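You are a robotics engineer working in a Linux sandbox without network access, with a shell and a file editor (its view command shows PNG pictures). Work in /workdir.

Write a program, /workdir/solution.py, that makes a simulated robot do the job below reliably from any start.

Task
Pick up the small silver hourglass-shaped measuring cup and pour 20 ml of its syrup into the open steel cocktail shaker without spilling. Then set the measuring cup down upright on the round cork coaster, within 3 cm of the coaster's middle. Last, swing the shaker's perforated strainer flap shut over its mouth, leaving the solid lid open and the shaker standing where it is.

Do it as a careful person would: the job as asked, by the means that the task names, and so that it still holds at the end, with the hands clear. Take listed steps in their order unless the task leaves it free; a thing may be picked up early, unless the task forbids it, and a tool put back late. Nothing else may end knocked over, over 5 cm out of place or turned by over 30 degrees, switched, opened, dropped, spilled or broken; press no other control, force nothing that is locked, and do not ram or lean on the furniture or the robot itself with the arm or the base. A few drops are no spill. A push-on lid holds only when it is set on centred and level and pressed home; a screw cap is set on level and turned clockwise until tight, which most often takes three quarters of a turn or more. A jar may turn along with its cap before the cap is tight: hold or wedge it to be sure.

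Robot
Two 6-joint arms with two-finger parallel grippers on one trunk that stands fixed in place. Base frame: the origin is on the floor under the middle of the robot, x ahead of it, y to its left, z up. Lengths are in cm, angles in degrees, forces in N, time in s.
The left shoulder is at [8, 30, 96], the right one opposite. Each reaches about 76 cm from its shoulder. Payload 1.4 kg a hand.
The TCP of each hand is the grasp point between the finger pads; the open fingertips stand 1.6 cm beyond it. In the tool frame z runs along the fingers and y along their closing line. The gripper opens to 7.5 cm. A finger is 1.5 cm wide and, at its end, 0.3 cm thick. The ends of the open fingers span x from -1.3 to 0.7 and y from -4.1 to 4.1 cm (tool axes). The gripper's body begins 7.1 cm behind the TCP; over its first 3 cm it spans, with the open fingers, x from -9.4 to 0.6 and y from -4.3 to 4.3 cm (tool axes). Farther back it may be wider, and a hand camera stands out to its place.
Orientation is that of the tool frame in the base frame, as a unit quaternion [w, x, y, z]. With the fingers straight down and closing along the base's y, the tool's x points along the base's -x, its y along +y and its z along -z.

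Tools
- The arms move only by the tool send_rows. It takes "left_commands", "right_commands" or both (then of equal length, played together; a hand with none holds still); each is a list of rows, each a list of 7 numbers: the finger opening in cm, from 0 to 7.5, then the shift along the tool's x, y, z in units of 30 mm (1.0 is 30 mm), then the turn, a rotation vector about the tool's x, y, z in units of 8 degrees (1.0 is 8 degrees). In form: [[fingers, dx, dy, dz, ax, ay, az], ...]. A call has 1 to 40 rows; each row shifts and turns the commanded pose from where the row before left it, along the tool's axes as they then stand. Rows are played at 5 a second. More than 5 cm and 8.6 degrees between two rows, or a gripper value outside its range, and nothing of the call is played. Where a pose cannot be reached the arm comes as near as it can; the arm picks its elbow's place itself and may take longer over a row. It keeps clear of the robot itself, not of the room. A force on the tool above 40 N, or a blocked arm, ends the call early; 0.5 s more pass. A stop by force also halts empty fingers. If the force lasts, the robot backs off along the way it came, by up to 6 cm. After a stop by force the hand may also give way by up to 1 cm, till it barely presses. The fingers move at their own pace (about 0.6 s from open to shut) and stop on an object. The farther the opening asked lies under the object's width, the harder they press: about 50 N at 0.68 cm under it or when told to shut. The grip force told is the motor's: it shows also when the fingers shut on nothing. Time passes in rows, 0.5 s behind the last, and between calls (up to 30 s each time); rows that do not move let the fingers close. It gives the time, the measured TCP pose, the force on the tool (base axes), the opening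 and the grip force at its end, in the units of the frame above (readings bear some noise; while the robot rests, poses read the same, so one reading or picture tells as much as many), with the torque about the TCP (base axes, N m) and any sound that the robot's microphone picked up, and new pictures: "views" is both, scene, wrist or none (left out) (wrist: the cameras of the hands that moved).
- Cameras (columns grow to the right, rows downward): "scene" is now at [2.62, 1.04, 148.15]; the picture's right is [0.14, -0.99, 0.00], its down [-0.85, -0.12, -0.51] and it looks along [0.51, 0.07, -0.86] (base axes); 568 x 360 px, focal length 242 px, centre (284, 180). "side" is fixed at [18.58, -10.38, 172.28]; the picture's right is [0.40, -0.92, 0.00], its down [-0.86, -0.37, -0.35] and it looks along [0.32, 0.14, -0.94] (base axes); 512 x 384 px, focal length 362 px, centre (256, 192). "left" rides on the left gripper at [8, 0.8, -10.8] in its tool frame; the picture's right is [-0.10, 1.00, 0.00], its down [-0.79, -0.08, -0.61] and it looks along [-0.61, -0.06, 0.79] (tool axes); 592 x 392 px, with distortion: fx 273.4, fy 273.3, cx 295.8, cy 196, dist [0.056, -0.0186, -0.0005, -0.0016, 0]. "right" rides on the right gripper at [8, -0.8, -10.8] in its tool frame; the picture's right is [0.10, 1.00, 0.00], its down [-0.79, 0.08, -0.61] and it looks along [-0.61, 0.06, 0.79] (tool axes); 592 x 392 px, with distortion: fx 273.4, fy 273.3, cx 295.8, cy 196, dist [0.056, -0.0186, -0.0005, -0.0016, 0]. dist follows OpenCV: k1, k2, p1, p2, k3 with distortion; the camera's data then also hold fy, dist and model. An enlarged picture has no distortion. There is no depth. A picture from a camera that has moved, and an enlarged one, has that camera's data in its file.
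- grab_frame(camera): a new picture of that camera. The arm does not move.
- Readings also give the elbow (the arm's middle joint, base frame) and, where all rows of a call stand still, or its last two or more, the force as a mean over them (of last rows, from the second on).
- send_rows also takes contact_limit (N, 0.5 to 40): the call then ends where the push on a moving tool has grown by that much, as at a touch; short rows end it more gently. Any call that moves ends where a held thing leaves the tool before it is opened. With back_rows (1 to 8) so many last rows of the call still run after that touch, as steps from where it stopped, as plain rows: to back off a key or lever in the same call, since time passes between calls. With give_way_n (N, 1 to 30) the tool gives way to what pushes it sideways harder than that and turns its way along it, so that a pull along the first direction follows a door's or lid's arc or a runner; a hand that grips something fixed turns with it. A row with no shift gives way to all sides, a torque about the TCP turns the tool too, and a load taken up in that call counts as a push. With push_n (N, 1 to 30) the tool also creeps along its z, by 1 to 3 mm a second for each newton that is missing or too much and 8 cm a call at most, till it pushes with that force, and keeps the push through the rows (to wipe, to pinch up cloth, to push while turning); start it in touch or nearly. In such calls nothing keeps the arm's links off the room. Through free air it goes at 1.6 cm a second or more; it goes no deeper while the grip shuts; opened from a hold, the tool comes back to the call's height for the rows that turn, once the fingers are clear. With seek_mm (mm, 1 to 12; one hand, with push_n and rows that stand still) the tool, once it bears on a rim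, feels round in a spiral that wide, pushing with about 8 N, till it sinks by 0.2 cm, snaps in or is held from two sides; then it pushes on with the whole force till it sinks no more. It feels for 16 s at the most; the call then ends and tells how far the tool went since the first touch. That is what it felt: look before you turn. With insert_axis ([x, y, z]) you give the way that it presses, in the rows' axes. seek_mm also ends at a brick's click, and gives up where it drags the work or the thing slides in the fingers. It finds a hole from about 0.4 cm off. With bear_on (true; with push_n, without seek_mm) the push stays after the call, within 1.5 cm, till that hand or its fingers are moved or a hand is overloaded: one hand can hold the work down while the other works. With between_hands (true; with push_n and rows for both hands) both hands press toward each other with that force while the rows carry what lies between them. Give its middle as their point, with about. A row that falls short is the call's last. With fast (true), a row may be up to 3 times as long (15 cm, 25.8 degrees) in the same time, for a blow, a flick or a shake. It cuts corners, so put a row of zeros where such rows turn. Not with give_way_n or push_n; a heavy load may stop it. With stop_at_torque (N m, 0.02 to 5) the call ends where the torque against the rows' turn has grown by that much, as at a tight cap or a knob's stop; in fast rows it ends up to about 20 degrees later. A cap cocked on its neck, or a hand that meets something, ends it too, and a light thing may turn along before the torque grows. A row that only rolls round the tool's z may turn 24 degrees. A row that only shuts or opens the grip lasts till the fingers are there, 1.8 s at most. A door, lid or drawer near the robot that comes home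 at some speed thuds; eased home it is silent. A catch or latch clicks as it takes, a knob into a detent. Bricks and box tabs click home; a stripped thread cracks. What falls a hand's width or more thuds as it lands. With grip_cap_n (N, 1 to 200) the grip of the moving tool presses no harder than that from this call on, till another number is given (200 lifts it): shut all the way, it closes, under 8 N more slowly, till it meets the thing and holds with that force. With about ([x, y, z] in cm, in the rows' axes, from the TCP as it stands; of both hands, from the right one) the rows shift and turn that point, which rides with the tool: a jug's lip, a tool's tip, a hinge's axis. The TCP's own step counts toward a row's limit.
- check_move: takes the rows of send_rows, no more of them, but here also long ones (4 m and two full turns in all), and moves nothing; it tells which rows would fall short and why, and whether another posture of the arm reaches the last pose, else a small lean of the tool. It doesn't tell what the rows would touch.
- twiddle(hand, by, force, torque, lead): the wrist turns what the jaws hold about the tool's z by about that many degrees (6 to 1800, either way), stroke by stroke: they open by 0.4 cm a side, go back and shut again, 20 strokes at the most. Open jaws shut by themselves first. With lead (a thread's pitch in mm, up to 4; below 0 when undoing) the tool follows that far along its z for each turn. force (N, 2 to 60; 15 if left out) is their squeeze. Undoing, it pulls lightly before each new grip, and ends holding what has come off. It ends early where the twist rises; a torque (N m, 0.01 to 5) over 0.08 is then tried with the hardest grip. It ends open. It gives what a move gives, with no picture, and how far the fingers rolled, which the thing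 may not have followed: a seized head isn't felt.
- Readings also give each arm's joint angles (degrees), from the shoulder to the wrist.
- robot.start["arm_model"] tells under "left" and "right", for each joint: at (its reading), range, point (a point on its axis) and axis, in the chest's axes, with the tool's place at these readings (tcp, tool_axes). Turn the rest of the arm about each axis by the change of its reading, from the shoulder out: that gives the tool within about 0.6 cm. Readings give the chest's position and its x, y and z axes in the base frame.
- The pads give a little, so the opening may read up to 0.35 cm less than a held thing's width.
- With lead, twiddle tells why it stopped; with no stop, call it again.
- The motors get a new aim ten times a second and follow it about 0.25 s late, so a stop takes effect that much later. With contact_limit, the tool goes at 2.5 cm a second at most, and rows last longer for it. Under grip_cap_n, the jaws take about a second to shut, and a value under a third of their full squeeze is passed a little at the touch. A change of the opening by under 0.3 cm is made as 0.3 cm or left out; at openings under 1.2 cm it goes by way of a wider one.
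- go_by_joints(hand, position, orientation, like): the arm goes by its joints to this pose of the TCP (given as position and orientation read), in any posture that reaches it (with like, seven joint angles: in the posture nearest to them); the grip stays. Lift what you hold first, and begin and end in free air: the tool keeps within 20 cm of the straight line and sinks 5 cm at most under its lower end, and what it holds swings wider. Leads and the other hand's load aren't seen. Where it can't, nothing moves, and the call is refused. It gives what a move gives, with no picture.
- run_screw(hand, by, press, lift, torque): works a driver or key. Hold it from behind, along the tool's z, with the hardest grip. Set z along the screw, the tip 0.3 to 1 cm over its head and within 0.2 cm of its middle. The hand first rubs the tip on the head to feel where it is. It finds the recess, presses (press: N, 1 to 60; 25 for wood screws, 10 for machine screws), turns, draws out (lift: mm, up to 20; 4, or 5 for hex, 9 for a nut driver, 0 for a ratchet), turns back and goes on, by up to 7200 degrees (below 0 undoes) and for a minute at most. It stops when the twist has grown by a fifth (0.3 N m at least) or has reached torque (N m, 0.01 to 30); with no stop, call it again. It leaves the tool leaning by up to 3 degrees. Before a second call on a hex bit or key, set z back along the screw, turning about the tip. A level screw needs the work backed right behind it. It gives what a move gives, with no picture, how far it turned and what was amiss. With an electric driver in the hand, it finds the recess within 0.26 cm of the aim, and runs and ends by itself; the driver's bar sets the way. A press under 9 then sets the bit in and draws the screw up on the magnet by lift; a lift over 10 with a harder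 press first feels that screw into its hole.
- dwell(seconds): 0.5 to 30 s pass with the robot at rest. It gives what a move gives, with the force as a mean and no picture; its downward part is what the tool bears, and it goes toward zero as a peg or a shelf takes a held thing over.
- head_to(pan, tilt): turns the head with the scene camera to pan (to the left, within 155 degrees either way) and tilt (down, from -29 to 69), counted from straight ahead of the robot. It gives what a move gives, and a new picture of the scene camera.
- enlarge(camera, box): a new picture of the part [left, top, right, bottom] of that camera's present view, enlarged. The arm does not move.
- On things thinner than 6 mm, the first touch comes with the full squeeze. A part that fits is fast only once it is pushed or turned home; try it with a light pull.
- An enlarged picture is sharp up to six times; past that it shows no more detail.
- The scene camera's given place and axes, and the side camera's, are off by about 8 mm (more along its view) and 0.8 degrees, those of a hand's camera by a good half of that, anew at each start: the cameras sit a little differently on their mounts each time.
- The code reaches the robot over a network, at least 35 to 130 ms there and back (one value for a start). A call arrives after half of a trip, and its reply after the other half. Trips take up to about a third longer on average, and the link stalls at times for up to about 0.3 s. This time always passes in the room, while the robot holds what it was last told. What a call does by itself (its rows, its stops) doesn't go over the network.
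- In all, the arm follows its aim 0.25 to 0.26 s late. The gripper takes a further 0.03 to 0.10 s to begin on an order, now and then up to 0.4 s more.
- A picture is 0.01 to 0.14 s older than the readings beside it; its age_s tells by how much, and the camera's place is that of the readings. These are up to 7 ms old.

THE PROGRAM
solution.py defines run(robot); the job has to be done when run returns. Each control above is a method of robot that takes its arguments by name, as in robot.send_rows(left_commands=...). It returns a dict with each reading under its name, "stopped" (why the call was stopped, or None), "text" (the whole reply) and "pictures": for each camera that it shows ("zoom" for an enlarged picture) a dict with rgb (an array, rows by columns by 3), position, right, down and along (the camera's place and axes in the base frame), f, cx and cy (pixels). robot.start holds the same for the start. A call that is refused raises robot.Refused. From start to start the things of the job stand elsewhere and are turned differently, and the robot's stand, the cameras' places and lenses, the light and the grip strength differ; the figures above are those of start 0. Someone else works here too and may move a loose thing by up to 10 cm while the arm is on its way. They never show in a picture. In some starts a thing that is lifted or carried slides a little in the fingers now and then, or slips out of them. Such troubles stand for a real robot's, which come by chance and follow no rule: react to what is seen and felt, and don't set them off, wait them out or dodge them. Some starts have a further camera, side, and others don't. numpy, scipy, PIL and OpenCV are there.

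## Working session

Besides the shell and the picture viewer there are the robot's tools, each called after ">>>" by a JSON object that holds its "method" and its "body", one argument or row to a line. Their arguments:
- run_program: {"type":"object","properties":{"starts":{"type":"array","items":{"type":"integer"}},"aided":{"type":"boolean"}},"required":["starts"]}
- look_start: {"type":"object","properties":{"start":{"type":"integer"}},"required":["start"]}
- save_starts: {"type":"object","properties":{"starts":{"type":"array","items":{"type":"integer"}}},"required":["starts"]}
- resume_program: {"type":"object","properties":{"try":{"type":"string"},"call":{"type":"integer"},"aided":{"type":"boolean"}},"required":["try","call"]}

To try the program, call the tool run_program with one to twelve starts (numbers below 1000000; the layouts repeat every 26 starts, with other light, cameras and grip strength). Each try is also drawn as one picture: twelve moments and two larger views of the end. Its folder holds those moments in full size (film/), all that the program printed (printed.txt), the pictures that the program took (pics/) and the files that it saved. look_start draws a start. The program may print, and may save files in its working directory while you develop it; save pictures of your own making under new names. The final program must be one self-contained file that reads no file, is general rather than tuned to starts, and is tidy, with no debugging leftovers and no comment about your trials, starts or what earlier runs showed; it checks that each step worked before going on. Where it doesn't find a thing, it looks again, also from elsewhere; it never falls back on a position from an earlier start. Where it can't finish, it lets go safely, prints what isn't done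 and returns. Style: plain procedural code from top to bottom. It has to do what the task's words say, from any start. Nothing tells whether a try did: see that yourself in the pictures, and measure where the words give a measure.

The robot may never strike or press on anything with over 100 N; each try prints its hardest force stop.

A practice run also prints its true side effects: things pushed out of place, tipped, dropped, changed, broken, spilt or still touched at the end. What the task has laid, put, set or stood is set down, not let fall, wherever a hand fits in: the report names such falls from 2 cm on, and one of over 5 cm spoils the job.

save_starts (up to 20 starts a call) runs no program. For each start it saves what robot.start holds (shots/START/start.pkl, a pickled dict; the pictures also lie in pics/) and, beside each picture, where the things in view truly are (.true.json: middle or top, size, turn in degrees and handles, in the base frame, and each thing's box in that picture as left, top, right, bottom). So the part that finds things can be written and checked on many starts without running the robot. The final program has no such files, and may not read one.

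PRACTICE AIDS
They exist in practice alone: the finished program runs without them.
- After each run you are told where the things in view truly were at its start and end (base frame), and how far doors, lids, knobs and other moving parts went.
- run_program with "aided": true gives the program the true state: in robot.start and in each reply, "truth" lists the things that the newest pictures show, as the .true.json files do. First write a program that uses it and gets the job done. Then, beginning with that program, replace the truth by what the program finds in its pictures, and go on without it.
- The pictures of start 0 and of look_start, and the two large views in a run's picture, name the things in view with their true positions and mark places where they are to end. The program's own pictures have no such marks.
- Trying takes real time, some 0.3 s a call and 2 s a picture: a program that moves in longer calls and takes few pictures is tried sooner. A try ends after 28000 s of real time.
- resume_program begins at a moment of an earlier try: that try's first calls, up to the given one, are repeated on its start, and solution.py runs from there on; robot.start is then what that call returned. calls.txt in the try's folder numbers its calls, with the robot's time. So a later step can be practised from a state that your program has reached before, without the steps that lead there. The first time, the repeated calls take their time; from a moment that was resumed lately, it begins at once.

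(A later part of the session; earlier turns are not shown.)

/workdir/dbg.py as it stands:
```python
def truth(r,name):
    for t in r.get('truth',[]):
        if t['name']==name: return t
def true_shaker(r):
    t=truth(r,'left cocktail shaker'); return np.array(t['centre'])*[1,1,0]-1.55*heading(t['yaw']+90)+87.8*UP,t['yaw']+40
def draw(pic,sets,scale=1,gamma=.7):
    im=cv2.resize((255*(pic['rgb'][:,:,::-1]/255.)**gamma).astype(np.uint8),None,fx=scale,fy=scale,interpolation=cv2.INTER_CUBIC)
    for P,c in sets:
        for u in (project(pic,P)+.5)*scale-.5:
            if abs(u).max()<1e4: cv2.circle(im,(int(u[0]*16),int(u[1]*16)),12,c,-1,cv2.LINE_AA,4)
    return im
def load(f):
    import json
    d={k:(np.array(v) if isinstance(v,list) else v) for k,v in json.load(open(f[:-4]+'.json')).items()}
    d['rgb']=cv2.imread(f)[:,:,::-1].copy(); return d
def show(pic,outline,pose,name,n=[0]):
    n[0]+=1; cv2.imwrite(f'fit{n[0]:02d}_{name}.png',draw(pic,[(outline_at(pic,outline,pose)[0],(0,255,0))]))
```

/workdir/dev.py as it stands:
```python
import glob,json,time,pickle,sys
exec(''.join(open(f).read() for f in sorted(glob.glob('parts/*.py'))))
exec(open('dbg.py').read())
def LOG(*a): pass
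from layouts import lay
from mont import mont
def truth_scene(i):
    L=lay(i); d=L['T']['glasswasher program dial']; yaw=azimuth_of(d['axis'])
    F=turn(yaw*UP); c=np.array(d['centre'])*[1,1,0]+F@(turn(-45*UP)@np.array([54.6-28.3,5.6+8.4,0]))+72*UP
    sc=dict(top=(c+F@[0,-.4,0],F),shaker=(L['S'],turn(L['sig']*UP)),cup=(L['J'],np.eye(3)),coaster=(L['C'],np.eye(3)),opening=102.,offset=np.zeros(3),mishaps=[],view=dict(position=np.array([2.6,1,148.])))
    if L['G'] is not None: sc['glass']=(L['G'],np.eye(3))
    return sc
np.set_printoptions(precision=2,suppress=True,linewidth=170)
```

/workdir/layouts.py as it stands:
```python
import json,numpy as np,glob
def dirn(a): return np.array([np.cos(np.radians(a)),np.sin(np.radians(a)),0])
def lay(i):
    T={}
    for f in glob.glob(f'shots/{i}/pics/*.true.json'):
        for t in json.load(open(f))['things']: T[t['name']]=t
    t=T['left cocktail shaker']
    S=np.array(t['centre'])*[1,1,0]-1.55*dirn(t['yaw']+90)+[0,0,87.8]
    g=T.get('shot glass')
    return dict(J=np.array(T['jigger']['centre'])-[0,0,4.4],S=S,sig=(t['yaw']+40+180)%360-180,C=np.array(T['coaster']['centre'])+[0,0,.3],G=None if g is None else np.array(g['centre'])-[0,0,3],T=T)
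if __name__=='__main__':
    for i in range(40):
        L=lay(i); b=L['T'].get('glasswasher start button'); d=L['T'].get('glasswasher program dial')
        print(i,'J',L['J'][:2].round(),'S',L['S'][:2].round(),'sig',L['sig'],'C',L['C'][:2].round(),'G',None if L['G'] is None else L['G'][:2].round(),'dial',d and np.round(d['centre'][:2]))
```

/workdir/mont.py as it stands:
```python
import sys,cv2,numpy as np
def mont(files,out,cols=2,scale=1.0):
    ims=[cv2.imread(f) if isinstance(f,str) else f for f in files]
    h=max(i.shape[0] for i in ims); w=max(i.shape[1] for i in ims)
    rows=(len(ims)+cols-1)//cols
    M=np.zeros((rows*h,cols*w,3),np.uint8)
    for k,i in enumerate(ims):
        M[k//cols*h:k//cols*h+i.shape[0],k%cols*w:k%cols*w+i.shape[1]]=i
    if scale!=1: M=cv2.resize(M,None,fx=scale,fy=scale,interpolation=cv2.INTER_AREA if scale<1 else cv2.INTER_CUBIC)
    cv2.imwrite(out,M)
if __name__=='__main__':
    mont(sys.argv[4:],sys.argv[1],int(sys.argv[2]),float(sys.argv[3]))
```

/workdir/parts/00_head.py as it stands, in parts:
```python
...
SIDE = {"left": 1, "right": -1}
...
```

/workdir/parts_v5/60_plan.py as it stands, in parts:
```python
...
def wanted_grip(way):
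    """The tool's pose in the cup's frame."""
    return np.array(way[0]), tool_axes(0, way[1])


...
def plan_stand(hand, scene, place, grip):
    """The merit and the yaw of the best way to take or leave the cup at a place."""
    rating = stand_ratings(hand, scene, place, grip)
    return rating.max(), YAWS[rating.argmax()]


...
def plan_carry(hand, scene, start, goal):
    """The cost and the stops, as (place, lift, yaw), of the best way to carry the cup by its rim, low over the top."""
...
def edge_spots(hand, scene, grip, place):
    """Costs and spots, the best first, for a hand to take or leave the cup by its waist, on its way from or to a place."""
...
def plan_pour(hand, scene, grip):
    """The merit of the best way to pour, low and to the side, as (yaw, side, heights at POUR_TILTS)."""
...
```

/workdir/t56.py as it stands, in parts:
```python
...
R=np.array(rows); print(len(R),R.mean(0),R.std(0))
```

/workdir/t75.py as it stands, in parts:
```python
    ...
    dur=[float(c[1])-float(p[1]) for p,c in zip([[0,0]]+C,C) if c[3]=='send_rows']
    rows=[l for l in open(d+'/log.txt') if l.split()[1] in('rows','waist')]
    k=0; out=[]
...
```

```bash
cd /workdir; grep -h " rows .*stopped\| rows .*reach" -H runs/02[5-9]*/log.txt runs/03*/log.txt | sed 's/runs\///; s/\/log.txt//; s/the commanded pose is now the measured one//' | cut -c1-250; grep -h TROUBLE runs/027*/log.txt runs/029*/log.txt runs/030*/log.txt runs/033*/log.txt | cut -d' ' -f3- | cut -c1-60 | sort | uniq -c | sort -rn
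```

```text
025_start5:247 rows l 11 [61.3  2.9 88.8] lag [-0.7  2.  -1.7] lead [ 0.3 -0.3  1.2] F [ 0.2 -0.9 -0.6] w 3.86 q [ 21.  73.   0.  15.  57.  56. -49.]  left hand out of reach, approached as far as the arm can: row 7 (row 7: the arm is stretched; short
025_start5:248 rows l 5 [61.3  2.8 88.6] lag [-0.6  3.  -1.1] lead [ 0.3 -1.4  0.4] F [-0.1 -0.3 -1. ] w 3.86 q [ 21.  72.   0.  17.  56.  57. -49.]  left hand out of reach, approached as far as the arm can: row 1 (row 1: the arm is stretched; short 
025_start5:249 rows l 5 [61.3  2.7 88.5] lag [-0.6  2.8 -1.4] lead [ 0.3 -1.3  0.6] F [-0.2  1.  -1.1] w 3.86 q [ 21.  72.   0.  17.  56.  57. -48.]  left hand out of reach, approached as far as the arm can: row 1 (row 1: the arm is stretched; short 
025_start5:250 rows l 5 [61.2  2.6 88.5] lag [-0.7  2.6 -1.5] lead [ 0.3 -1.2  0.6] F [ 0.   0.4 -0.1] w 3.86 q [ 21.  72.   0.  16.  56.  58. -48.]  left hand out of reach, approached as far as the arm can: row 1 (row 1: the arm is stretched; short 
025_start5:250 rows l 5 [61.2  2.5 88.5] lag [-0.8  2.5 -1.5] lead [ 0.3 -1.1  0.7] F [ 0.7  0.6 -1. ] w 3.86 q [ 22.  72.   0.  16.  57.  58. -48.]  left hand out of reach, approached as far as the arm can: row 1 (row 1: the arm is stretched; short 
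026_start7:184 rows l 2 [41.4 15.1 75.8] lag [0.2 0.3 0.6] lead [ 0.1 -0.2 -0.1] F [-1.1 -0.9  2.7] w 2.35 q [  4.  52.   0. 147. -87.  36. -17.]  left hand out of reach, approached as far as the arm can: row 1 (row 1: joint 4 at its end (1 is at the
026_start7:191 rows l 2 [41.5 15.2 74.2] lag [0.1 0.1 0.5] lead [0. 0. 0.] F [-0.6 -0.3  1.8] w 2.35 q [  4.  56.   0. 145. -88.  36. -18.]  left hand out of reach, approached as far as the arm can: row 1 (row 1: joint 4 at its end (1 is at the shoul
026_start8:114 rows l 8 [46.7 13.6 76.4] lag [0.1 0.  0.2] lead [0. 0. 0.] F [-1.2  0.1  2.2] w 2.40 q [  8.  52.   0. 140. -87.  50.  -8.]  left hand out of reach, approached as far as the arm can: row 7 (row 7: joint 4 at its end (1 is at the shoul
026_start8:117 rows l 2 [46.9 13.6 76.5] lag [0.7 0.1 1. ] lead [-0.4 -0.1 -0.6] F [0.7 0.6 3.1] w 2.40 q [  8.  52.   0. 140. -87.  48.  -8.]  left hand out of reach, approached as far as the arm can: row 1 (row 1: joint 4 at its end (1 is at the sh
026_start8:117 rows l 3 [46.9 13.6 76.5] lag [ 0.6 -0.1  0.7] lead [-0.2  0.  -0.3] F [ 0.2 -0.5  1.6] w 2.40 q [  8.  52.   0. 140. -87.  48.  -8.]  left hand out of reach, approached as far as the arm can: row 1 (row 1: joint 4 at its end (1 is at 
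026_start8:124 rows l 2 [47.  13.7 74.8] lag [0.1 0.1 0.4] lead [0. 0. 0.] F [-1.4 -0.7  3.3] w 2.40 q [  8.  56.   0. 138. -88.  48.  -8.]  left hand out of reach, approached as far as the arm can: row 1 (row 1: joint 4 at its end (1 is at the shoul
026_start8:132 rows l 14 [46.8 14.6 76.6] lag [ 5.  -6.  -2.9] lead [0. 0. 0.] F [ 0.8 -0.3 -4.2] w 7.50 q [  6.  52.   0. 140. -88.  47.  -8.]  left hand out of reach, approached as far as the arm can: row 6 (row 6: joint 4 at its end (1 is at the s
027_start533:61 rows l 3 [72.5 -2.7 97.7] lag [-0.8 -0.  -1.6] lead [0. 0. 0.] F [ 2.7 -2.7 -1.3] w 2.73 q [ 31.  77.   0.  17.  14. 115.  21.]  left hand out of reach, approached as far as the arm can: row 2 (row 2: the arm is stretched; short by 0.
027_start533:62 rows l 5 [72.6 -2.6 99.3] lag [-1.3 -0.  -1.4] lead [0.7 0.  1.3] F [ 0.9 -1.4 -0.1] w 2.73 q [ 31.  76.   0.  17.  13. 115.  21.]  left hand out of reach, approached as far as the arm can: row 2 (row 2: the arm is stretched; short by
027_start533:63 rows l 3 [72.8 -2.5 97.5] lag [-1.   0.1 -1.9] lead [0.5 0.  0. ] F [ 4.5 -2.6 -2.7] w 2.73 q [ 31.  76.   0.  18.  12. 114.  21.]  left hand out of reach, approached as far as the arm can: row 2 (row 2: the arm is stretched; short by
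027_start533:64 rows l 5 [ 72.9  -2.4 101.2] lag [-0.8  0.3  0.3] lead [ 0.4 -0.1  1.5] F [-1.9  0.   0. ] w 2.73 q [ 31.  75.   0.  16.  12. 115.  21.]  left hand out of reach, approached as far as the arm can: row 3 (row 3: the arm is stretched; sh
027_start533:65 rows l 5 [72.8 -2.4 96.6] lag [-0.8  0.5 -1.3] lead [ 0.3 -0.2 -1.5] F [ 3.3 -1.6 -3.5] w 2.73 q [ 31.  78.   0.  15.  14. 114.  21.]  left hand out of reach, approached as far as the arm can: row 3 (row 3: the arm is stretched; short
027_start533:111 rows l 21 [ 73.5  -3.4 102. ] lag [ 2.5 -2.4  5.3] lead [-0.1 -0.3 -1.8] F [-6.   3.2  1.4] w 2.73 q [ 30.  75.   0.  18.   7. 112.  29.]  left hand out of reach, approached as far as the arm can: row 13 (row 13: the arm is stretched
027_start533:116 rows l 28 [ 72.8  -2.4 100.1] lag [ 1.8 -1.7  1.6] lead [0. 0. 0.] F [-2.8  1.9  2. ] w 2.73 q [ 31.  75.   0.  16.  13. 114.  21.]  left hand out of reach, approached as far as the arm can: row 22 (row 22: the arm is stretched; shor
028_start13:7 rows l 18 [ 74.7  24.8 107.1] lag [-13.3  -0.2  -0.9] lead [0. 0. 0.] F [ 1.4 -0.8  0.4] w 7.50 q [ 5. 61.  0. 18. 32. 95.  2.]  left hand out of reach, approached as far as the arm can: row 12 (row 12: the arm is stretched; short by 1.
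028_start13:19 rows l 24 [ 72.2  27.6 103.4] lag [-15.8   2.6  -4.6] lead [0. 0. 0.] F [ 6.4  1.2 -0.7] w 7.50 q [ 1. 60.  0. 20. 41. 82. -7.]  left hand out of reach, approached as far as the arm can: row 17 (row 17: the arm is stretched; short by 2
029_start4004:182 rows l 8 [48.2 21.5 78.6] lag [-0.   0.   2.1] lead [0. 0. 0.] F [-1.4 -0.9  2. ] w 2.24 q [ -5.  49.   0. 140. -86.  37. -12.]  left hand out of reach, approached as far as the arm can: row 5 (row 5: joint 4 at its end (1 is at the
029_start4004:183 rows l 5 [48.3 21.5 78.2] lag [0.  0.  3.3] lead [ 0.  -0.  -1.6] F [-0.5 -0.9  2.6] w 2.24 q [ -5.  50.   0. 140. -87.  37. -12.]  left hand out of reach, approached as far as the arm can: row 2 (row 2: joint 4 at its end (1 is at 
029_start4004:184 rows l 5 [48.5 21.5 78. ] lag [0.3 0.  2.8] lead [-0.1 -0.  -1.3] F [-0.9 -0.4  2.8] w 2.24 q [ -5.  50.   0. 139. -87.  37. -12.]  left hand out of reach, approached as far as the arm can: row 2 (row 2: joint 4 at its end (1 is at 
029_start4004:185 rows l 5 [48.5 21.5 77.7] lag [0.4 0.1 2.3] lead [-0.2 -0.  -1.2] F [-0.6 -1.  -0.1] w 2.24 q [ -5.  51.   0. 138. -87.  37. -12.]  left hand out of reach, approached as far as the arm can: row 2 (row 2: joint 4 at its end (1 is at 
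029_start4004:186 rows l 4 [48.7 21.6 77.5] lag [0.6 0.2 1.9] lead [-0.2 -0.1 -0.9] F [-1.4 -1.1  2.1] w 2.24 q [ -5.  52.   0. 138. -87.  37. -12.]  left hand out of reach, approached as far as the arm can: row 2 (row 2: joint 4 at its end (1 is at 
029_start4004:196 rows l 2 [48.8 21.7 75.1] lag [0.2 0.1 0.3] lead [0. 0. 0.] F [-0.3 -0.8 -0.6] w 2.24 q [ -5.  56.   0. 135. -87.  36. -14.]  left hand out of reach, approached as far as the arm can: row 1 (row 1: joint 4 at its end (1 is at the sh
029_start4004:206 rows l 14 [49.1 21.7 75. ] lag [ 5.8 -6.9 -4.5] lead [0. 0. 0.] F [ 1.3 -0.2 -3.6] w 7.49 q [ -5.  57.   0. 134. -87.  36. -14.]  left hand out of reach, approached as far as the arm can: row 3 (row 3: joint 4 at its end (1 is at th
029_start4116:152 rows r 4 [47.4 19.9 77.6] lag [-0.4 -0.4 -2. ] lead [ 0.1 -0.   0.7] F [0.  0.7 0.1] w 4.01 q [ 55.  54.   0.  86. -27. 113.  14.] stopped in row 4 (right hand): the arm was blocked; 
029_start4116:157 rows r 3 [47.1 19.5 78.6] lag [-0.3 -0.6 -1.7] lead [0.2 0.3 1. ] F [ 0.4 -0.4 -0.4] w 4.01 q [ 56.  52.   0.  88. -27. 114.  14.] stopped in row 3 (right hand): the arm was blocked; 
029_start4116:162 rows r 3 [46.9 19.1 78.7] lag [-0.1 -0.6 -1.6] lead [0.1 0.3 1. ] F [-0.2  0.1  0.2] w 4.01 q [ 56.  51.   0.  90. -28. 115.  15.] stopped in row 3 (right hand): the arm was blocked; 
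030_start18:36 rows l 6 [27.8  2.9 76.1] lag [ 0.1  0.  -0.1] lead [0. 0. 0.] F [3.6 0.2 2.6] w 0.00 q [ 33.  38.   0. 154. -67.  41. -29.] stopped in row 6 (left hand): the held thing left the tool; 
030_start4454:98 rows l 8 [53.9 21.8 77.4] lag [ 0.1 -0.1  0.3] lead [0. 0. 0.] F [-2.2 -1.9  2.5] w 2.33 q [ -6.  60.   0. 122. -86.  34.  -3.]  left hand out of reach, approached as far as the arm can: row 7 (row 7: joint 4 at its end (1 is at the 
030_start4454:99 rows l 3 [53.9 21.8 77.4] lag [ 0.3 -0.1  0.5] lead [-0.1  0.1 -0.2] F [-1.1 -0.8  2.9] w 2.33 q [ -6.  60.   0. 122. -86.  33.  -3.]  left hand out of reach, approached as far as the arm can: row 2 (row 2: joint 4 at its end (1 is a
030_start4454:100 rows l 3 [54.  22.  77.4] lag [0.4 0.1 0.4] lead [-0.1  0.  -0.2] F [-2.6 -0.4  2.4] w 2.33 q [ -7.  61.   0. 121. -86.  33.  -3.]  left hand out of reach, approached as far as the arm can: row 2 (row 2: joint 4 at its end (1 is at 
030_start4454:101 rows l 3 [54.  22.  77.4] lag [0.5 0.2 0.4] lead [-0.2 -0.1 -0.2] F [-1.7 -0.7  2.1] w 2.33 q [ -7.  61.   0. 121. -86.  33.  -3.]  left hand out of reach, approached as far as the arm can: row 1 (row 1: joint 4 at its end (1 is at 
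030_start4454:102 rows l 3 [54.  22.  77.3] lag [0.5 0.2 0.3] lead [-0.2 -0.1 -0.2] F [-2.9 -1.4  4.7] w 2.33 q [ -7.  61.   0. 121. -86.  33.  -3.]  left hand out of reach, approached as far as the arm can: row 1 (row 1: joint 4 at its end (1 is at 
030_start4454:117 rows l 14 [54.9 22.1 77.1] lag [ 6.1 -6.9 -2.7] lead [0. 0. 0.] F [ 1.6 -0.4 -2.8] w 7.50 q [ -7.  63.   0. 118. -87.  32.  -2.]  left hand out of reach, approached as far as the arm can: row 5 (row 5: joint 4 at its end (1 is at th
033_start18:397 rows l 12 [38.3 -0.9 95.5] lag [-3.3  3.3  0. ] lead [0. 0. 0.] F [-1.7  1.2 -0.9] w 0.68 q [ 34.   5.   0. 130. -19.  58. -15.] stopped in row 9 (left hand): the held thing left the tool;  heard: thud, thud, thud
033_start4454:155 rows r 3 [47.7 15.2 79.1] lag [-0.4 -0.8 -2. ] lead [0.2 0.3 1. ] F [-0.9  0.8 -1.1] w 4.02 q [ 56.  52.   0.  88. -22. 121.  22.] stopped in row 3 (right hand): the arm was blocked; 
033_start4454:210 rows r 2 [48.  15.6 79.2] lag [-0.4 -0.6 -1.7] lead [0.1 0.3 1. ] F [ 0.2 -0.9  0.1] w 4.05 q [ 48.  49.   0.  94. -31.  80.  -5.] stopped in row 2 (right hand): the arm was blocked; 
033_start7:235 rows l 28 [51.1 27.4 84.8] lag [-2.9 -3.   0.1] lead [ 0.1 -0.3  0.6] F [-0.3  0.3 -0.2] w 3.98 q [-13.  39.   0.  97.  30.  28. -74.] stopped in row 24 (left hand): the arm was blocked; 
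033_start7:240 rows l 9 [49.2 27.1 86.1] lag [-5.9 -4.7  1.3] lead [0. 0. 0.] F [-0.7 -0.9  0.5] w 3.98 q [-13.  40.   0.  92.  46.  28. -78.] stopped in row 6 (left hand): the arm was blocked (forearm on something outside); 
033_start7:245 rows l 8 [47.7 27.4 88.1] lag [-4.3 -1.7  1.1] lead [-0.2 -0.1  0.8] F [1.4 0.7 1.2] w 3.98 q [-14.  39.   0.  88.  59.  27. -89.] stopped in row 7 (left hand): the arm was blocked (forearm on something outside); 
033_start7:251 rows l 7 [47.3 27.1 89.6] lag [-3.2 -0.4  0.8] lead [-0.3 -0.   0.7] F [-0.9  0.5 -0.1] w 3.98 q [-14.  40.   0.  84.  68.  27. -96.] stopped in row 7 (left hand): the arm was blocked; 
033_start7:272 rows l 14 [47.9 26.9 83.9] lag [ 1.4 -6.8 -1.4] lead [-0.5 -0.3 -0.1] F [-0.8 -0.6  0. ] w 7.48 q [ -14.   46.    0.   88.   59.   26. -103.] stopped in row 8 (left hand): the arm was blocked; 
033_start8:157 rows l 9 [ 51.9 -17.2  82.6] lag [-0.2 -0.1  0.6] lead [ 0.5 -0.4  1.6] F [ 0.5 -0.7  1.1] w 1.51 q [ 45.  57.   0.  80. -24.  85.   2.] stopped in row 9 (left hand): the held thing left the tool; 
035_start138:59 rows l 11 [34.6  4.8 77. ] lag [-0.1 -0.   0.9] lead [-0.2  0.  -0.2] F [-1.4  0.2  3.5] w 2.22 ff 23.50 q [ 21.  50.   0. 148. -87.  33. -15.]  left hand out of reach, approached as far as the arm can: row 9 (row 9: joint 4 at its en
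035_start138:60 rows l 3 [34.9  4.8 76.9] lag [-0.2  0.   1.1] lead [ 0.2 -0.  -0.5] F [-2.  -0.3  1.6] w 2.22 ff 23.80 q [ 21.  51.   0. 146. -87.  32. -15.]  left hand out of reach, approached as far as the arm can: row 2 (row 2: joint 4 at its end
035_start138:61 rows l 3 [35.2  4.8 76.8] lag [0.4 0.1 0.9] lead [-0.  -0.  -0.4] F [-0.7 -0.3  1. ] w 2.22 ff 23.40 q [ 21.  51.   0. 146. -87.  32. -15.]  left hand out of reach, approached as far as the arm can: row 2 (row 2: joint 4 at its end (1
035_start138:62 rows l 3 [35.2  4.8 76.7] lag [0.7 0.1 0.7] lead [-0.3 -0.  -0.4] F [-0.7 -1.6  1.4] w 2.22 ff 23.40 q [ 20.  51.   0. 146. -87.  31. -16.]  left hand out of reach, approached as far as the arm can: row 2 (row 2: joint 4 at its end (1
035_start138:63 rows l 3 [35.2  4.8 76.7] lag [0.7 0.2 0.6] lead [-0.3 -0.1 -0.3] F [-1.4 -0.3  1.6] w 2.22 ff 24.00 q [ 20.  51.   0. 146. -87.  31. -16.]  left hand out of reach, approached as far as the arm can: row 1 (row 1: joint 4 at its end (1
035_start138:86 rows l 15 [37.2 12.6 88.2] lag [-1.5 -3.5 -2.3] lead [ 0.  -0.1 -0.1] F [1.1 1.3 0. ] w 2.11 ff 24.90 q [  7.  10.   0. 141. -12.  26. -44.] stopped in row 11 (left hand): the held thing left the tool; 
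035_start18:327 rows l 2 [28.9  5.9 74.6] lag [ 0.2 -0.1  0.2] lead [ 0.   0.1 -0.2] F [-0.7 -0.7 -0.7] w 0.00 ff 0.10 q [ 24.  44.   0. 154. -71.  31. -34.] stopped in row 2 (left hand): the held thing left the tool; 
035_start242:138 rows l 2 [35.6  2.8 73.7] lag [ 0.1 -0.   0.5] lead [ 0.1 -0.2 -0. ] F [-0.5 -0.6  0.2] w 2.74 ff 8.10 q [ 24.  57.   0. 141. -88.  36. -15.] stopped in row 2 (left hand): the held thing left the tool; 
035_start34:114 rows l 15 [35.1  4.8 81.8] lag [ -3.2 -11.8  -8.2] lead [ 0.  -0.  -0.1] F [-0.2  0.  -0.8] w 2.38 ff 24.70 q [ 24.  25.   0. 147. -47.  39. -25.] stopped in row 5 (left hand): the held thing left the tool; 
036_start112:340 rows l 12 [34.8  3.3 77.6] lag [-0.2  0.1  2.1] lead [ 0.2 -0.1 -0.2] F [-1.1  1.1  1.8] w 2.48 ff 44.60 q [ 24.  48.   0. 147. -87.  36. -14.]  left hand out of reach, approached as far as the arm can: row 9 (row 9: joint 4 at its e
036_start112:341 rows l 5 [35.   3.2 77.1] lag [0.  0.  2.9] lead [ 0.1 -0.  -1.5] F [-0.9  1.1  2.3] w 2.48 ff 44.50 q [ 24.  49.   0. 146. -87.  36. -14.]  left hand out of reach, approached as far as the arm can: row 2 (row 2: joint 4 at its end (
036_start112:342 rows l 4 [35.1  3.2 76.9] lag [ 0.2 -0.   2.3] lead [-0.1  0.  -1.1] F [-2.3  0.4  3. ] w 2.48 ff 44.30 q [ 24.  50.   0. 146. -87.  35. -14.]  left hand out of reach, approached as far as the arm can: row 2 (row 2: joint 4 at its en
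036_start112:343 rows l 4 [35.2  3.1 76.6] lag [ 0.5 -0.1  1.9] lead [-0.2  0.  -0.9] F [-0.9  0.   1.9] w 2.48 ff 45.20 q [ 24.  51.   0. 145. -87.  35. -14.]  left hand out of reach, approached as far as the arm can: row 2 (row 2: joint 4 at its en
036_start112:344 rows l 4 [35.1  3.2 76.3] lag [ 0.5 -0.1  1.4] lead [-0.3  0.1 -0.8] F [-0.5 -0.4  1.5] w 2.48 ff 44.20 q [ 24.  51.   0. 145. -87.  35. -14.]  left hand out of reach, approached as far as the arm can: row 2 (row 2: joint 4 at its en
036_start112:352 rows l 2 [35.4  3.3 74.4] lag [0.3 0.1 0.5] lead [0. 0. 0.] F [-0.6 -0.5  1.4] w 2.48 ff 44.50 q [ 24.  56.   0. 142. -87.  34. -16.]  left hand out of reach, approached as far as the arm can: row 1 (row 1: joint 4 at its end (1 is a
036_start138:154 rows l 11 [34.8  4.2 82.7] lag [0.1 0.7 6.7] lead [ 0.1 -0.1 -0.1] F [-0.5  1.2  0.8] w 2.39 ff 43.70 q [ 21.  39.   0. 151. -86.  32.  -9.]  left hand out of reach, approached as far as the arm can: row 5 (row 5: joint 4 at its end 
< truncated lines 64-92 >
...[0.5 0.3 3. ] lead [-0.2 -0.1 -1.5] F [-0.9 -0.5  1.8] w 2.48 ff 45.10 q [ 22.  50.   0. 147. -88.  33. -15.]  left hand out of reach, approached as far as the arm can: row 2 (row 2: joint 4 at its end (
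036_start242:208 rows l 2 [35.1  3.9 75.3] lag [ 0.4 -0.   0.5] lead [0. 0. 0.] F [-1.1  0.   2.1] w 2.48 ff 45.00 q [ 22.  54.   0. 144. -88.  33. -16.]  left hand out of reach, approached as far as the arm can: row 1 (row 1: joint 4 at its end (1 i
036_start242:487 rows l 2 [35.1  3.5 76.1] lag [ 0.4 -0.2 -0.4] lead [-0.3  0.1 -0. ] F [-0.4 -2.  -3.3] w 7.49 ff 0.10 q [ 23.  52.   0. 145. -87.  35. -15.]  left hand out of reach, approached as far as the arm can: row 1 (row 1: joint 4 at its end
036_start242:488 rows l 3 [35.2  3.6 76.5] lag [ 0.2 -0.  -0.2] lead [-0.1  0.   0.3] F [-1.  -0.9 -4.1] w 7.49 ff 0.10 q [ 23.  51.   0. 145. -87.  34. -14.]  left hand out of reach, approached as far as the arm can: row 2 (row 2: joint 4 at its end
036_start242:489 rows l 6 [35.5  3.3 76.7] lag [0.1 0.9 1.7] lead [0. 0. 0.] F [-0.5  0.3  0.8] w 7.49 ff 0.00 q [ 23.  51.   0. 144. -87.  34. -14.]  left hand out of reach, approached as far as the arm can: row 3 (row 3: joint 4 at its end (1 is at
036_start242:490 rows l 5 [35.6  3.  76.6] lag [0.3 1.4 3. ] lead [-0.1 -0.7 -1.4] F [0.3 1.4 4.3] w 7.49 ff 0.10 q [ 23.  52.   0. 144. -87.  34. -14.]  left hand out of reach, approached as far as the arm can: row 2 (row 2: joint 4 at its end (1 is
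036_start242:491 rows l 5 [35.7  2.9 76.2] lag [0.4 1.  2.5] lead [-0.1 -0.5 -1.3] F [-0.5  1.7  2. ] w 7.49 ff 0.00 q [ 24.  53.   0. 143. -88.  34. -14.]  left hand out of reach, approached as far as the arm can: row 2 (row 2: joint 4 at its end (1
036_start242:492 rows l 4 [35.8  2.7 75.9] lag [0.5 0.8 1.9] lead [-0.2 -0.4 -1. ] F [0.1 1.7 3.1] w 7.49 ff 0.10 q [ 24.  54.   0. 142. -88.  34. -14.]  left hand out of reach, approached as far as the arm can: row 2 (row 2: joint 4 at its end (1 is
036_start242:493 rows l 4 [35.8  2.6 75.8] lag [0.6 0.4 1.6] lead [-0.3 -0.3 -0.8] F [-1.9  1.3  3.2] w 7.49 ff 0.00 q [ 24.  54.   0. 142. -88.  35. -14.]  left hand out of reach, approached as far as the arm can: row 2 (row 2: joint 4 at its end (1
036_start242:558 rows l 10 [35.4  2.1 80.2] lag [-0.2  0.2  2.2] lead [0. 0. 0.] F [-0.1  2.  -1.4] w 3.82 ff 49.70 q [ 26.  44.   0. 147. -86.  36. -12.]  left hand out of reach, approached as far as the arm can: row 7 (row 7: joint 4 at its end (1 
036_start242:559 rows l 5 [35.6  2.  79.9] lag [-0.3  0.3  3.6] lead [ 0.2 -0.1 -1.7] F [-0.6  1.7  3.4] w 3.82 ff 49.70 q [ 26.  45.   0. 146. -87.  36. -12.]  left hand out of reach, approached as far as the arm can: row 2 (row 2: joint 4 at its en
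036_start242:560 rows l 5 [35.8  2.  79.5] lag [0.1 0.2 3. ] lead [ 0.1 -0.1 -1.5] F [-2.   0.8  0.7] w 3.82 ff 49.60 q [ 25.  46.   0. 146. -87.  36. -13.]  left hand out of reach, approached as far as the arm can: row 2 (row 2: joint 4 at its end (
036_start242:561 rows l 5 [35.9  1.9 79.3] lag [0.4 0.  2.4] lead [-0.1 -0.  -1.2] F [-1.1  1.1  2.4] w 3.82 ff 49.70 q [ 25.  46.   0. 145. -87.  36. -13.]  left hand out of reach, approached as far as the arm can: row 2 (row 2: joint 4 at its end (
036_start242:562 rows l 4 [36.   1.8 79. ] lag [ 0.6 -0.1  1.9] lead [-0.2  0.  -1. ] F [-1.6  0.6  2.6] w 3.82 ff 49.70 q [ 25.  47.   0. 144. -87.  35. -14.]  left hand out of reach, approached as far as the arm can: row 2 (row 2: joint 4 at its en
036_start242:568 rows l 2 [36.1  1.8 77.2] lag [0.1 0.  0.3] lead [0. 0. 0.] F [-0.6 -0.1  2.1] w 3.82 ff 49.90 q [ 25.  51.   0. 142. -87.  35. -15.]  left hand out of reach, approached as far as the arm can: row 1 (row 1: joint 4 at its end (1 is a
036_start242:576 rows l 2 [36.5  1.7 75.4] lag [ 0.4 -0.1  0.7] lead [0. 0. 0.] F [ 0.  -0.7  3.3] w 3.82 ff 49.80 q [ 25.  55.   0. 140. -88.  35. -16.]  left hand out of reach, approached as far as the arm can: row 1 (row 1: joint 4 at its end (1 i
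036_start34:181 rows l 7 [34.8  5.3 74.8] lag [0.4 0.1 1.1] lead [-0.4 -0.  -0.3] F [-0.2  0.1  3.6] w 7.50 ff 0.10 q [ 20.  54.   0. 146. -87.  32. -18.]  left hand out of reach, approached as far as the arm can: row 5 (row 5: joint 4 at its end (1 
036_start34:181 rows l 3 [34.8  5.4 74.6] lag [0.2 0.1 1.4] lead [-0.1 -0.  -0.7] F [-0.6  0.9  3.6] w 7.50 ff 0.10 q [ 20.  54.   0. 146. -87.  32. -18.]  left hand out of reach, approached as far as the arm can: row 1 (row 1: joint 4 at its end (1 
036_start34:182 rows l 3 [34.8  5.4 74.5] lag [0.2 0.1 1.1] lead [-0.1 -0.  -0.6] F [-2.3 -0.5 -1.7] w 7.50 ff 0.10 q [ 20.  55.   0. 145. -88.  32. -18.]  left hand out of reach, approached as far as the arm can: row 1 (row 1: joint 4 at its end (1 
036_start34:183 rows l 3 [35.2  5.3 74.5] lag [0.5 0.1 1. ] lead [-0.1 -0.1 -0.4] F [0.5 0.5 4.1] w 7.50 ff 0.10 q [ 20.  55.   0. 144. -87.  32. -18.]  left hand out of reach, approached as far as the arm can: row 2 (row 2: joint 4 at its end (1 is 
036_start34:184 rows l 3 [35.1  5.4 74.4] lag [0.8 0.1 0.9] lead [-0.4 -0.  -0.5] F [-1.4 -1.   0.4] w 7.50 ff 0.00 q [ 20.  56.   0. 144. -87.  32. -18.]  left hand out of reach, approached as far as the arm can: row 1 (row 1: joint 4 at its end (1 
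036_start34:187 rows l 4 [35.1  5.3 74.3] lag [-0. -0. -0.] lead [0. 0. 0.] F [0.4 0.1 0.1] w 2.48 ff 24.50 q [ 20.  56.   0. 144. -88.  31. -19.] stopped in row 1 (left hand): the held thing left the tool; 
036_start60:227 rows l 6 [35.3  3.4 76.9] lag [-0.2  0.7  1.3] lead [0.2 0.1 0.5] F [ 0.  -0.1  2.9] w 7.49 ff 0.10 q [ 23.  52.   0. 144. -88.  34. -15.]  left hand out of reach, approached as far as the arm can: row 3 (row 3: joint 4 at its end (1 
036_start60:228 rows l 5 [35.4  3.3 76.7] lag [0.2 1.4 3. ] lead [-0.  -0.7 -1.4] F [-1.2  0.6  2.5] w 7.49 ff 0.10 q [ 23.  52.   0. 144. -88.  34. -15.]  left hand out of reach, approached as far as the arm can: row 2 (row 2: joint 4 at its end (1 
036_start60:229 rows l 5 [35.4  3.2 76.4] lag [0.4 1.2 2.5] lead [-0.1 -0.6 -1.2] F [-0.5  1.9  3.8] w 7.49 ff 0.10 q [ 23.  53.   0. 143. -88.  34. -14.]  left hand out of reach, approached as far as the arm can: row 2 (row 2: joint 4 at its end (1 
036_start60:230 rows l 4 [35.6  3.  76.1] lag [0.6 0.9 2. ] lead [-0.2 -0.5 -1. ] F [0.2 0.4 2.8] w 7.49 ff 0.00 q [ 24.  54.   0. 142. -88.  34. -15.]  left hand out of reach, approached as far as the arm can: row 2 (row 2: joint 4 at its end (1 is 
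036_start60:231 rows l 4 [35.7  2.8 75.9] lag [0.8 0.6 1.6] lead [-0.3 -0.4 -0.8] F [0.  2.  2.4] w 7.49 ff 0.10 q [ 24.  55.   0. 142. -88.  34. -15.]  left hand out of reach, approached as far as the arm can: row 2 (row 2: joint 4 at its end (1 is 
036_start60:294 rows l 11 [35.   3.  80.6] lag [ 0.1 -0.1  2.8] lead [0. 0. 0.] F [-1.8  1.7  2.9] w 3.74 ff 48.10 q [ 24.  44.   0. 148. -87.  35. -12.]  left hand out of reach, approached as far as the arm can: row 7 (row 7: joint 4 at its end (1 i
036_start60:295 rows l 6 [35.1  2.9 80.5] lag [ 0.2 -0.2  4.4] lead [-0.   0.1 -1.8] F [-1.7  0.7  3.5] w 3.74 ff 48.70 q [ 24.  44.   0. 148. -87.  35. -12.]  left hand out of reach, approached as far as the arm can: row 2 (row 2: joint 4 at its end
036_start60:296 rows l 6 [35.1  3.  79.8] lag [ 0.2 -0.2  3.8] lead [-0.1  0.1 -1.8] F [-2.  -0.1  0.3] w 3.74 ff 48.10 q [ 24.  46.   0. 147. -87.  35. -12.]  left hand out of reach, approached as far as the arm can: row 2 (row 2: joint 4 at its end
036_start60:297 rows l 5 [35.3  2.9 79.7] lag [ 0.5 -0.2  3.4] lead [-0.1  0.1 -1.6] F [1.  0.4 3.8] w 3.74 ff 48.20 q [ 24.  46.   0. 146. -87.  34. -13.]  left hand out of reach, approached as far as the arm can: row 2 (row 2: joint 4 at its end (1
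036_start60:298 rows l 5 [35.2  3.  79.2] lag [ 0.5 -0.2  2.8] lead [-0.3  0.1 -1.5] F [-1.8  0.8  5.4] w 3.74 ff 47.90 q [ 24.  47.   0. 146. -87.  34. -13.]  left hand out of reach, approached as far as the arm can: row 2 (row 2: joint 4 at its end
036_start60:305 rows l 2 [35.4  3.  77.6] lag [ 0.2 -0.   0.5] lead [0. 0. 0.] F [-0.2  0.5  1.9] w 3.74 ff 47.80 q [ 23.  51.   0. 144. -87.  34. -14.]  left hand out of reach, approached as far as the arm can: row 1 (row 1: joint 4 at its end (1 is
036_start60:313 rows l 2 [35.8  3.  75.8] lag [0.4 0.  0.6] lead [0. 0. 0.] F [-1.5 -0.8  3.4] w 3.74 ff 47.80 q [ 23.  55.   0. 141. -87.  33. -16.]  left hand out of reach, approached as far as the arm can: row 1 (row 1: joint 4 at its end (1 is at
036_start60:361 rows l 12 [35.   3.  78.3] lag [0.3 0.5 2. ] lead [-0.2 -0.1 -0.2] F [-1.3  2.2  2.8] w 2.41 ff 50.50 q [ 24.  48.   0. 146. -86.  36. -13.]  left hand out of reach, approached as far as the arm can: row 9 (row 9: joint 4 at its end (
036_start60:362 rows l 5 [35.1  2.8 77.9] lag [0.3 0.6 2.9] lead [-0.1 -0.3 -1.5] F [-0.7  1.4  3.7] w 2.41 ff 50.60 q [ 24.  50.   0. 145. -87.  35. -13.]  left hand out of reach, approached as far as the arm can: row 2 (row 2: joint 4 at its end (1
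036_start60:363 rows l 5 [35.4  2.7 77.8] lag [0.7 0.4 2.5] lead [-0.2 -0.2 -1.1] F [-0.9  1.   1.4] w 2.41 ff 50.00 q [ 24.  50.   0. 144. -87.  35. -13.]  left hand out of reach, approached as far as the arm can: row 2 (row 2: joint 4 at its end (1
036_start60:364 rows l 5 [35.4  2.7 77.4] lag [0.9 0.3 2.1] lead [-0.4 -0.2 -1.1] F [-1.1  0.8  1.3] w 2.41 ff 50.70 q [ 24.  51.   0. 144. -87.  35. -13.]  left hand out of reach, approached as far as the arm can: row 2 (row 2: joint 4 at its end (1
036_start60:365 rows l 4 [35.4  2.6 77.4] lag [0.9 0.2 1.8] lead [-0.4 -0.1 -0.8] F [-1.2  1.1  5.1] w 2.41 ff 50.70 q [ 24.  51.   0. 144. -87.  35. -13.]  left hand out of reach, approached as far as the arm can: row 1 (row 1: joint 4 at its end (1
036_start60:373 rows l 2 [35.5  2.6 75.3] lag [0.1 0.  0.3] lead [0. 0. 0.] F [-0.6 -0.4  0.8] w 2.41 ff 49.90 q [ 24.  56.   0. 141. -88.  34. -14.]  left hand out of reach, approached as far as the arm can: row 1 (row 1: joint 4 at its end (1 is at
036_start8:53 rows l 12 [34.4  4.2 77.5] lag [-0.1  0.1  2. ] lead [ 0.  -0.  -0.2] F [-0.8 -0.3  2.6] w 2.50 ff 42.80 q [ 22.  49.   0. 148. -87.  34. -15.]  left hand out of reach, approached as far as the arm can: row 9 (row 9: joint 4 at its end 
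036_start8:54 rows l 5 [34.5  4.2 77.3] lag [-0.1  0.1  2.9] lead [ 0.1 -0.  -1.4] F [0.1 0.2 2.3] w 2.50 ff 43.20 q [ 22.  49.   0. 148. -87.  33. -15.]  left hand out of reach, approached as far as the arm can: row 2 (row 2: joint 4 at its end (1 i
036_start8:55 rows l 5 [34.6  4.2 76.8] lag [0.1 0.2 2.2] lead [ 0.  -0.1 -1.2] F [-0.2  0.1  2.6] w 2.50 ff 43.30 q [ 22.  50.   0. 147. -88.  33. -15.]  left hand out of reach, approached as far as the arm can: row 2 (row 2: joint 4 at its end (1 i
036_start8:56 rows l 4 [34.9  4.2 76.7] lag [0.5 0.2 1.8] lead [-0.1 -0.1 -0.8] F [-1.7  0.5  2.2] w 2.50 ff 42.60 q [ 22.  51.   0. 146. -88.  32. -16.]  left hand out of reach, approached as far as the arm can: row 2 (row 2: joint 4 at its end (1 i
036_start8:56 rows l 4 [34.9  4.3 76.6] lag [0.7 0.2 1.6] lead [-0.3 -0.1 -0.8] F [-2.1 -0.5  5. ] w 2.50 ff 43.20 q [ 22.  51.   0. 146. -88.  32. -16.]  left hand out of reach, approached as far as the arm can: row 1 (row 1: joint 4 at its end (1 i
036_start8:65 rows l 2 [35.3  4.2 74.3] lag [ 0.4 -0.   0.4] lead [0. 0. 0.] F [-0.2  0.3  2. ] w 2.50 ff 43.10 q [ 22.  56.   0. 142. -87.  32. -17.]  left hand out of reach, approached as far as the arm can: row 1 (row 1: joint 4 at its end (1 is a
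036_start8:348 rows l 6 [35.2  3.1 76. ] lag [0.3 0.3 1.2] lead [-0.1  0.   0.5] F [-1.1 -0.4  2. ] w 7.50 ff 0.10 q [ 24.  52.   0. 144. -87.  35. -15.]  left hand out of reach, approached as far as the arm can: row 4 (row 4: joint 4 at its end (1 i
036_start8:349 rows l 5 [35.3  2.9 75. ] lag [0.5 0.3 2. ] lead [-0.2 -0.2 -1.3] F [-0.9  1.3  2.9] w 7.50 ff 0.10 q [ 24.  55.   0. 142. -88.  35. -16.]  left hand out of reach, approached as far as the arm can: row 3 (row 3: joint 4 at its end (1 i
036_start8:350 rows l 3 [35.2  2.9 74.5] lag [0.5 0.1 0.7] lead [-0.3 -0.1 -0.5] F [-0.2  1.6  2.9] w 7.50 ff 0.00 q [ 24.  56.   0. 142. -88.  35. -16.]  left hand out of reach, approached as far as the arm can: row 2 (row 2: joint 4 at its end (1 i
036_start8:352 rows l 2 [35.3  2.8 74.5] lag [ 0.8 -0.   0.5] lead [-0.4 -0.  -0.3] F [0.3 0.2 0.1] w 7.50 ff 0.00 q [ 25.  56.   0. 142. -88.  36. -16.]  left hand out of reach, approached as far as the arm can: row 1 (row 1: joint 4 at its end (1 i
036_start8:375 rows l 11 [34.7  2.9 78.7] lag [-0.   0.2  2.7] lead [0. 0. 0.] F [-0.4  0.6  2.4] w 2.43 ff 47.20 q [ 25.  46.   0. 148. -86.  36. -13.]  left hand out of reach, approached as far as the arm can: row 8 (row 8: joint 4 at its end (1 is
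036_start8:376 rows l 6 [34.8  2.9 78.5] lag [0.  0.3 4.3] lead [ 0.  -0.1 -1.8] F [-0.9 -0.4  2.7] w 2.43 ff 46.50 q [ 25.  47.   0. 147. -87.  36. -13.]  left hand out of reach, approached as far as the arm can: row 2 (row 2: joint 4 at its end (1 
036_start8:377 rows l 6 [34.8  2.8 78.1] lag [0.1 0.2 3.8] lead [-0.1 -0.1 -1.8] F [-1.1 -1.1  2. ] w 2.43 ff 46.30 q [ 24.  48.   0. 146. -87.  36. -13.]  left hand out of reach, approached as far as the arm can: row 2 (row 2: joint 4 at its end (1 
036_start8:378 rows l 5 [34.9  2.8 77.7] lag [0.2 0.2 3.2] lead [-0.  -0.1 -1.6] F [-0.2  0.1  2.9] w 2.43 ff 46.90 q [ 24.  49.   0. 146. -87.  36. -13.]  left hand out of reach, approached as far as the arm can: row 2 (row 2: joint 4 at its end (1 
036_start8:379 rows l 5 [35.1  2.8 77.3] lag [0.4 0.2 2.5] lead [-0.1 -0.1 -1.3] F [-0.8  0.4  1.9] w 2.43 ff 46.50 q [ 24.  50.   0. 145. -87.  35. -14.]  left hand out of reach, approached as far as the arm can: row 2 (row 2: joint 4 at its end (1 
036_start8:387 rows l 2 [35.4  2.8 75.3] lag [ 0.3 -0.   0.4] lead [0. 0. 0.] F [-1.2  1.5  1.4] w 2.43 ff 46.60 q [ 24.  54.   0. 142. -87.  34. -15.]  left hand out of reach, approached as far as the arm can: row 1 (row 1: joint 4 at its end (1 is 
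     32 can't find the cup
      6 the cup slides in the fingers
      4 the left arm didn't get through: it fell short
      3 the right arm didn't get through: stopped in row 3 (right ha
      3 the cup has gone from before the fingers
      2 the left arm didn't get through: stopped in row 9 (left hand
      2 the left arm didn't get through: stopped in row 7 (left hand
      2 the left arm didn't get through: stopped in row 6 (left hand
      2 the fingers haven't closed on the cup as they should
      1 the right arm didn't get through: stopped in row 4 (right ha
      1 the right arm didn't get through: stopped in row 2 (right ha
      1 the left arm didn't get through: stopped in row 8 (left hand
      1 the left arm didn't get through: stopped in row 24 (left han
      1 the hand found nothing to bear on
      1 the cup has shifted in the fingers and doesn't show
```

```bash
cd /workdir; nproc; cp -r parts parts_v6; cat > t76.py <<'E'
import os; os.environ['OMP_NUM_THREADS']='1'
import dev,sys
from dev import *
from multiprocessing import Pool
def one(a):
    i,h,p=a; dev.RIM=((0.4,0,h),p,4.05); dev.WAIST=((1.3,0,2.3),20.,3.45)
    sc=truth_scene(i); grip=wanted_grip(dev.WAIST); out=[]
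    hand=max(SIDE,key=lambda hand:min(plan_pour(hand,sc,grip)[0],.45)+.01*SIDE[hand])
    if plan_stand(hand,sc,sc['cup'][0],grip)[0]<.2:
        o=edge_spots(hand,sc,grip,sc['cup'][0]); pl=min((plan_carry(hd,sc,sc['cup'][0],o[0][1]) for hd in SIDE),key=lambda x:x[0])
        out.append('%.1f/%d/%d'%(pl[0],len(pl[1]),max(s[1] for s in pl[1])))
    else: out.append('-')
    sc.pop('cup'); o=edge_spots(hand,sc,grip,sc['coaster'][0]); sc['cup']=(o[0][1],np.eye(3))
    pl=min((plan_carry(hd,sc,sc['cup'][0],sc['coaster'][0]) for hd in SIDE),key=lambda x:x[0])
    out.append('%.1f/%d/%d w%.2f'%(pl[0],len(pl[1]),max(s[1] for s in pl[1]),plan_stand(hand,sc,o[0][1],grip)[0]))
    return ' '.join('%-11s'%x for x in out)
V=[(5.9,30.),(4.9,34.),(4.1,37.)]
with Pool(4) as P: R=P.map(one,[(i,*v) for i in range(26) for v in V])
for i in range(26): print('%2d'%i,' | '.join(R[3*i:3*i+3]))
E
time python3 t76.py
```

```text
2
 0 1.1/7/2     1.9/11/2 w0.59 | 1.1/7/2     1.9/11/2 w0.59 | 1.1/7/2     1.9/11/2 w0.59
 1 -           1.4/8/2 w0.54 | -           1.4/8/2 w0.54 | -           1.4/8/2 w0.54
 2 1.0/7/2     0.6/4/2 w0.60 | 1.0/7/2     0.6/4/2 w0.60 | 1.0/7/2     0.6/4/2 w0.60
 3 0.8/5/2     1.8/11/2 w0.44 | 0.8/5/2     1.8/11/2 w0.44 | 0.8/5/2     1.8/11/2 w0.44
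 4 0.8/5/2     1.5/9/2 w0.45 | 0.8/5/2     1.5/9/2 w0.45 | 0.8/5/2     1.5/9/2 w0.45
 5 0.5/4/2     0.6/4/2 w0.20 | 0.5/4/2     0.6/4/2 w0.20 | 0.5/4/2     0.6/4/2 w0.20
 6 0.2/2/2     1.7/10/2 w0.34 | 0.2/2/2     1.7/10/2 w0.34 | 0.2/2/2     1.7/10/2 w0.34
 7 1.0/6/2     2.3/12/2 w0.42 | 1.0/6/2     2.3/12/2 w0.42 | 1.0/6/2     2.4/12/2 w0.42
 8 -           1.5/9/2 w0.60 | -           1.5/9/2 w0.60 | -           1.5/9/2 w0.60
 9 1.2/7/2     1.8/11/2 w0.59 | 1.2/7/2     1.8/11/2 w0.59 | 1.2/7/2     1.8/11/2 w0.59
10 0.3/2/2     1.0/6/2 w0.42 | 0.3/2/2     1.0/6/2 w0.42 | 0.3/2/2     1.0/6/2 w0.42
11 0.6/4/2     1.5/10/2 w0.60 | 0.6/4/2     1.5/10/2 w0.60 | 0.6/4/2     1.5/10/2 w0.60
12 0.5/3/2     1.8/10/2 w0.45 | 0.5/3/2     1.8/10/2 w0.45 | 0.5/3/2     1.8/10/2 w0.45
13 1.2/7/2     0.5/4/2 w0.52 | 1.2/7/2     0.5/4/2 w0.52 | 1.2/7/2     0.5/4/2 w0.52
14 1.0/6/2     1.1/7/2 w0.59 | 1.0/6/2     1.1/7/2 w0.59 | 1.0/6/2     1.1/7/2 w0.59
15 -           1.5/10/2 w0.61 | -           1.5/10/2 w0.61 | -           1.5/10/2 w0.61
16 1.0/6/2     1.1/8/2 w0.60 | 1.0/6/2     1.1/8/2 w0.60 | 1.0/6/2     1.1/8/2 w0.60
17 0.4/3/2     1.7/9/2 w0.60 | 0.4/3/2     1.7/9/2 w0.60 | 0.4/3/2     1.7/9/2 w0.60
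18 0.8/5/2     0.5/3/2 w0.17 | 0.8/5/2     0.5/3/2 w0.17 | 0.8/5/2     0.6/3/2 w0.17
19 1.2/7/2     0.6/4/2 w0.52 | 1.2/7/2     0.6/4/2 w0.52 | 1.2/7/2     0.6/4/2 w0.52
20 -           1.2/7/2 w0.59 | -           1.2/7/2 w0.59 | -           1.2/7/2 w0.59
21 -           0.5/4/2 w0.17 | -           0.5/4/2 w0.17 | -           0.5/4/2 w0.17
22 0.5/3/2     1.9/10/2 w0.42 | 0.5/3/2     2.0/11/2 w0.42 | 0.5/3/2     2.0/11/2 w0.42
23 0.9/5/2     1.6/9/2 w0.59 | 0.9/5/2     1.6/9/2 w0.59 | 0.9/5/2     1.6/9/2 w0.59
24 1.1/6/2     0.8/6/2 w0.51 | 1.1/6/2     0.8/6/2 w0.51 | 1.1/6/2     0.8/6/2 w0.51
25 -           1.7/10/2 w0.59 | -           1.7/10/2 w0.59 | -           1.7/10/2 w0.59
real	2m53.867s
user	5m9.175s
sys	0m28.765s
```

```bash
cd /workdir; cat > t77.py <<'E'
import glob,re,numpy as np
out=[]
for f in sorted(glob.glob('runs/0[23][0379]*/log.txt')):
    if f[5:8] not in('027','029','030','033'): continue
    prev=''
    for l in open(f):
        s=l.split()
        if s[1]=='rows':
            m=re.search(r'lag \[(.*?)\] lead \[(.*?)\].* w ([\d.]+)',l); lag,lead=[np.array(m.group(k).split(),float) for k in(1,2)]; w=float(m.group(3))
            if 3.8<w<4.3 and prev in('grip','survey') and int(s[3])>=6: out.append((lag[2],lead[2]))
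        if s[1]!='true': prev=s[1]
A=np.array(out); print(len(A))
for k in 1,.7,.5,.3,0: print(k,np.percentile(A[:,0]+k*A[:,1],[0,1,5,25,50,75,95,99,100]).round(1))
print(np.corrcoef(A.T)[0,1],np.polyfit(A[:,1],A[:,0],1))
E
python3 t77.py
```

```text
330
1 [-1.5 -0.6 -0.3  0.1  0.2  0.4  1.   1.4  2.2]
0.7 [-1.4 -0.9 -0.6 -0.2  0.1  0.3  0.7  0.9  1.7]
0.5 [-1.3 -1.1 -0.8 -0.4  0.   0.2  0.5  0.6  1.3]
0.3 [-1.4 -1.3 -1.1 -0.7 -0.   0.1  0.3  0.4  0.9]
0 [-1.9 -1.7 -1.4 -1.  -0.2  0.   0.1  0.3  0.6]
-0.712695769098292 [-0.81172985  0.13078015]
```

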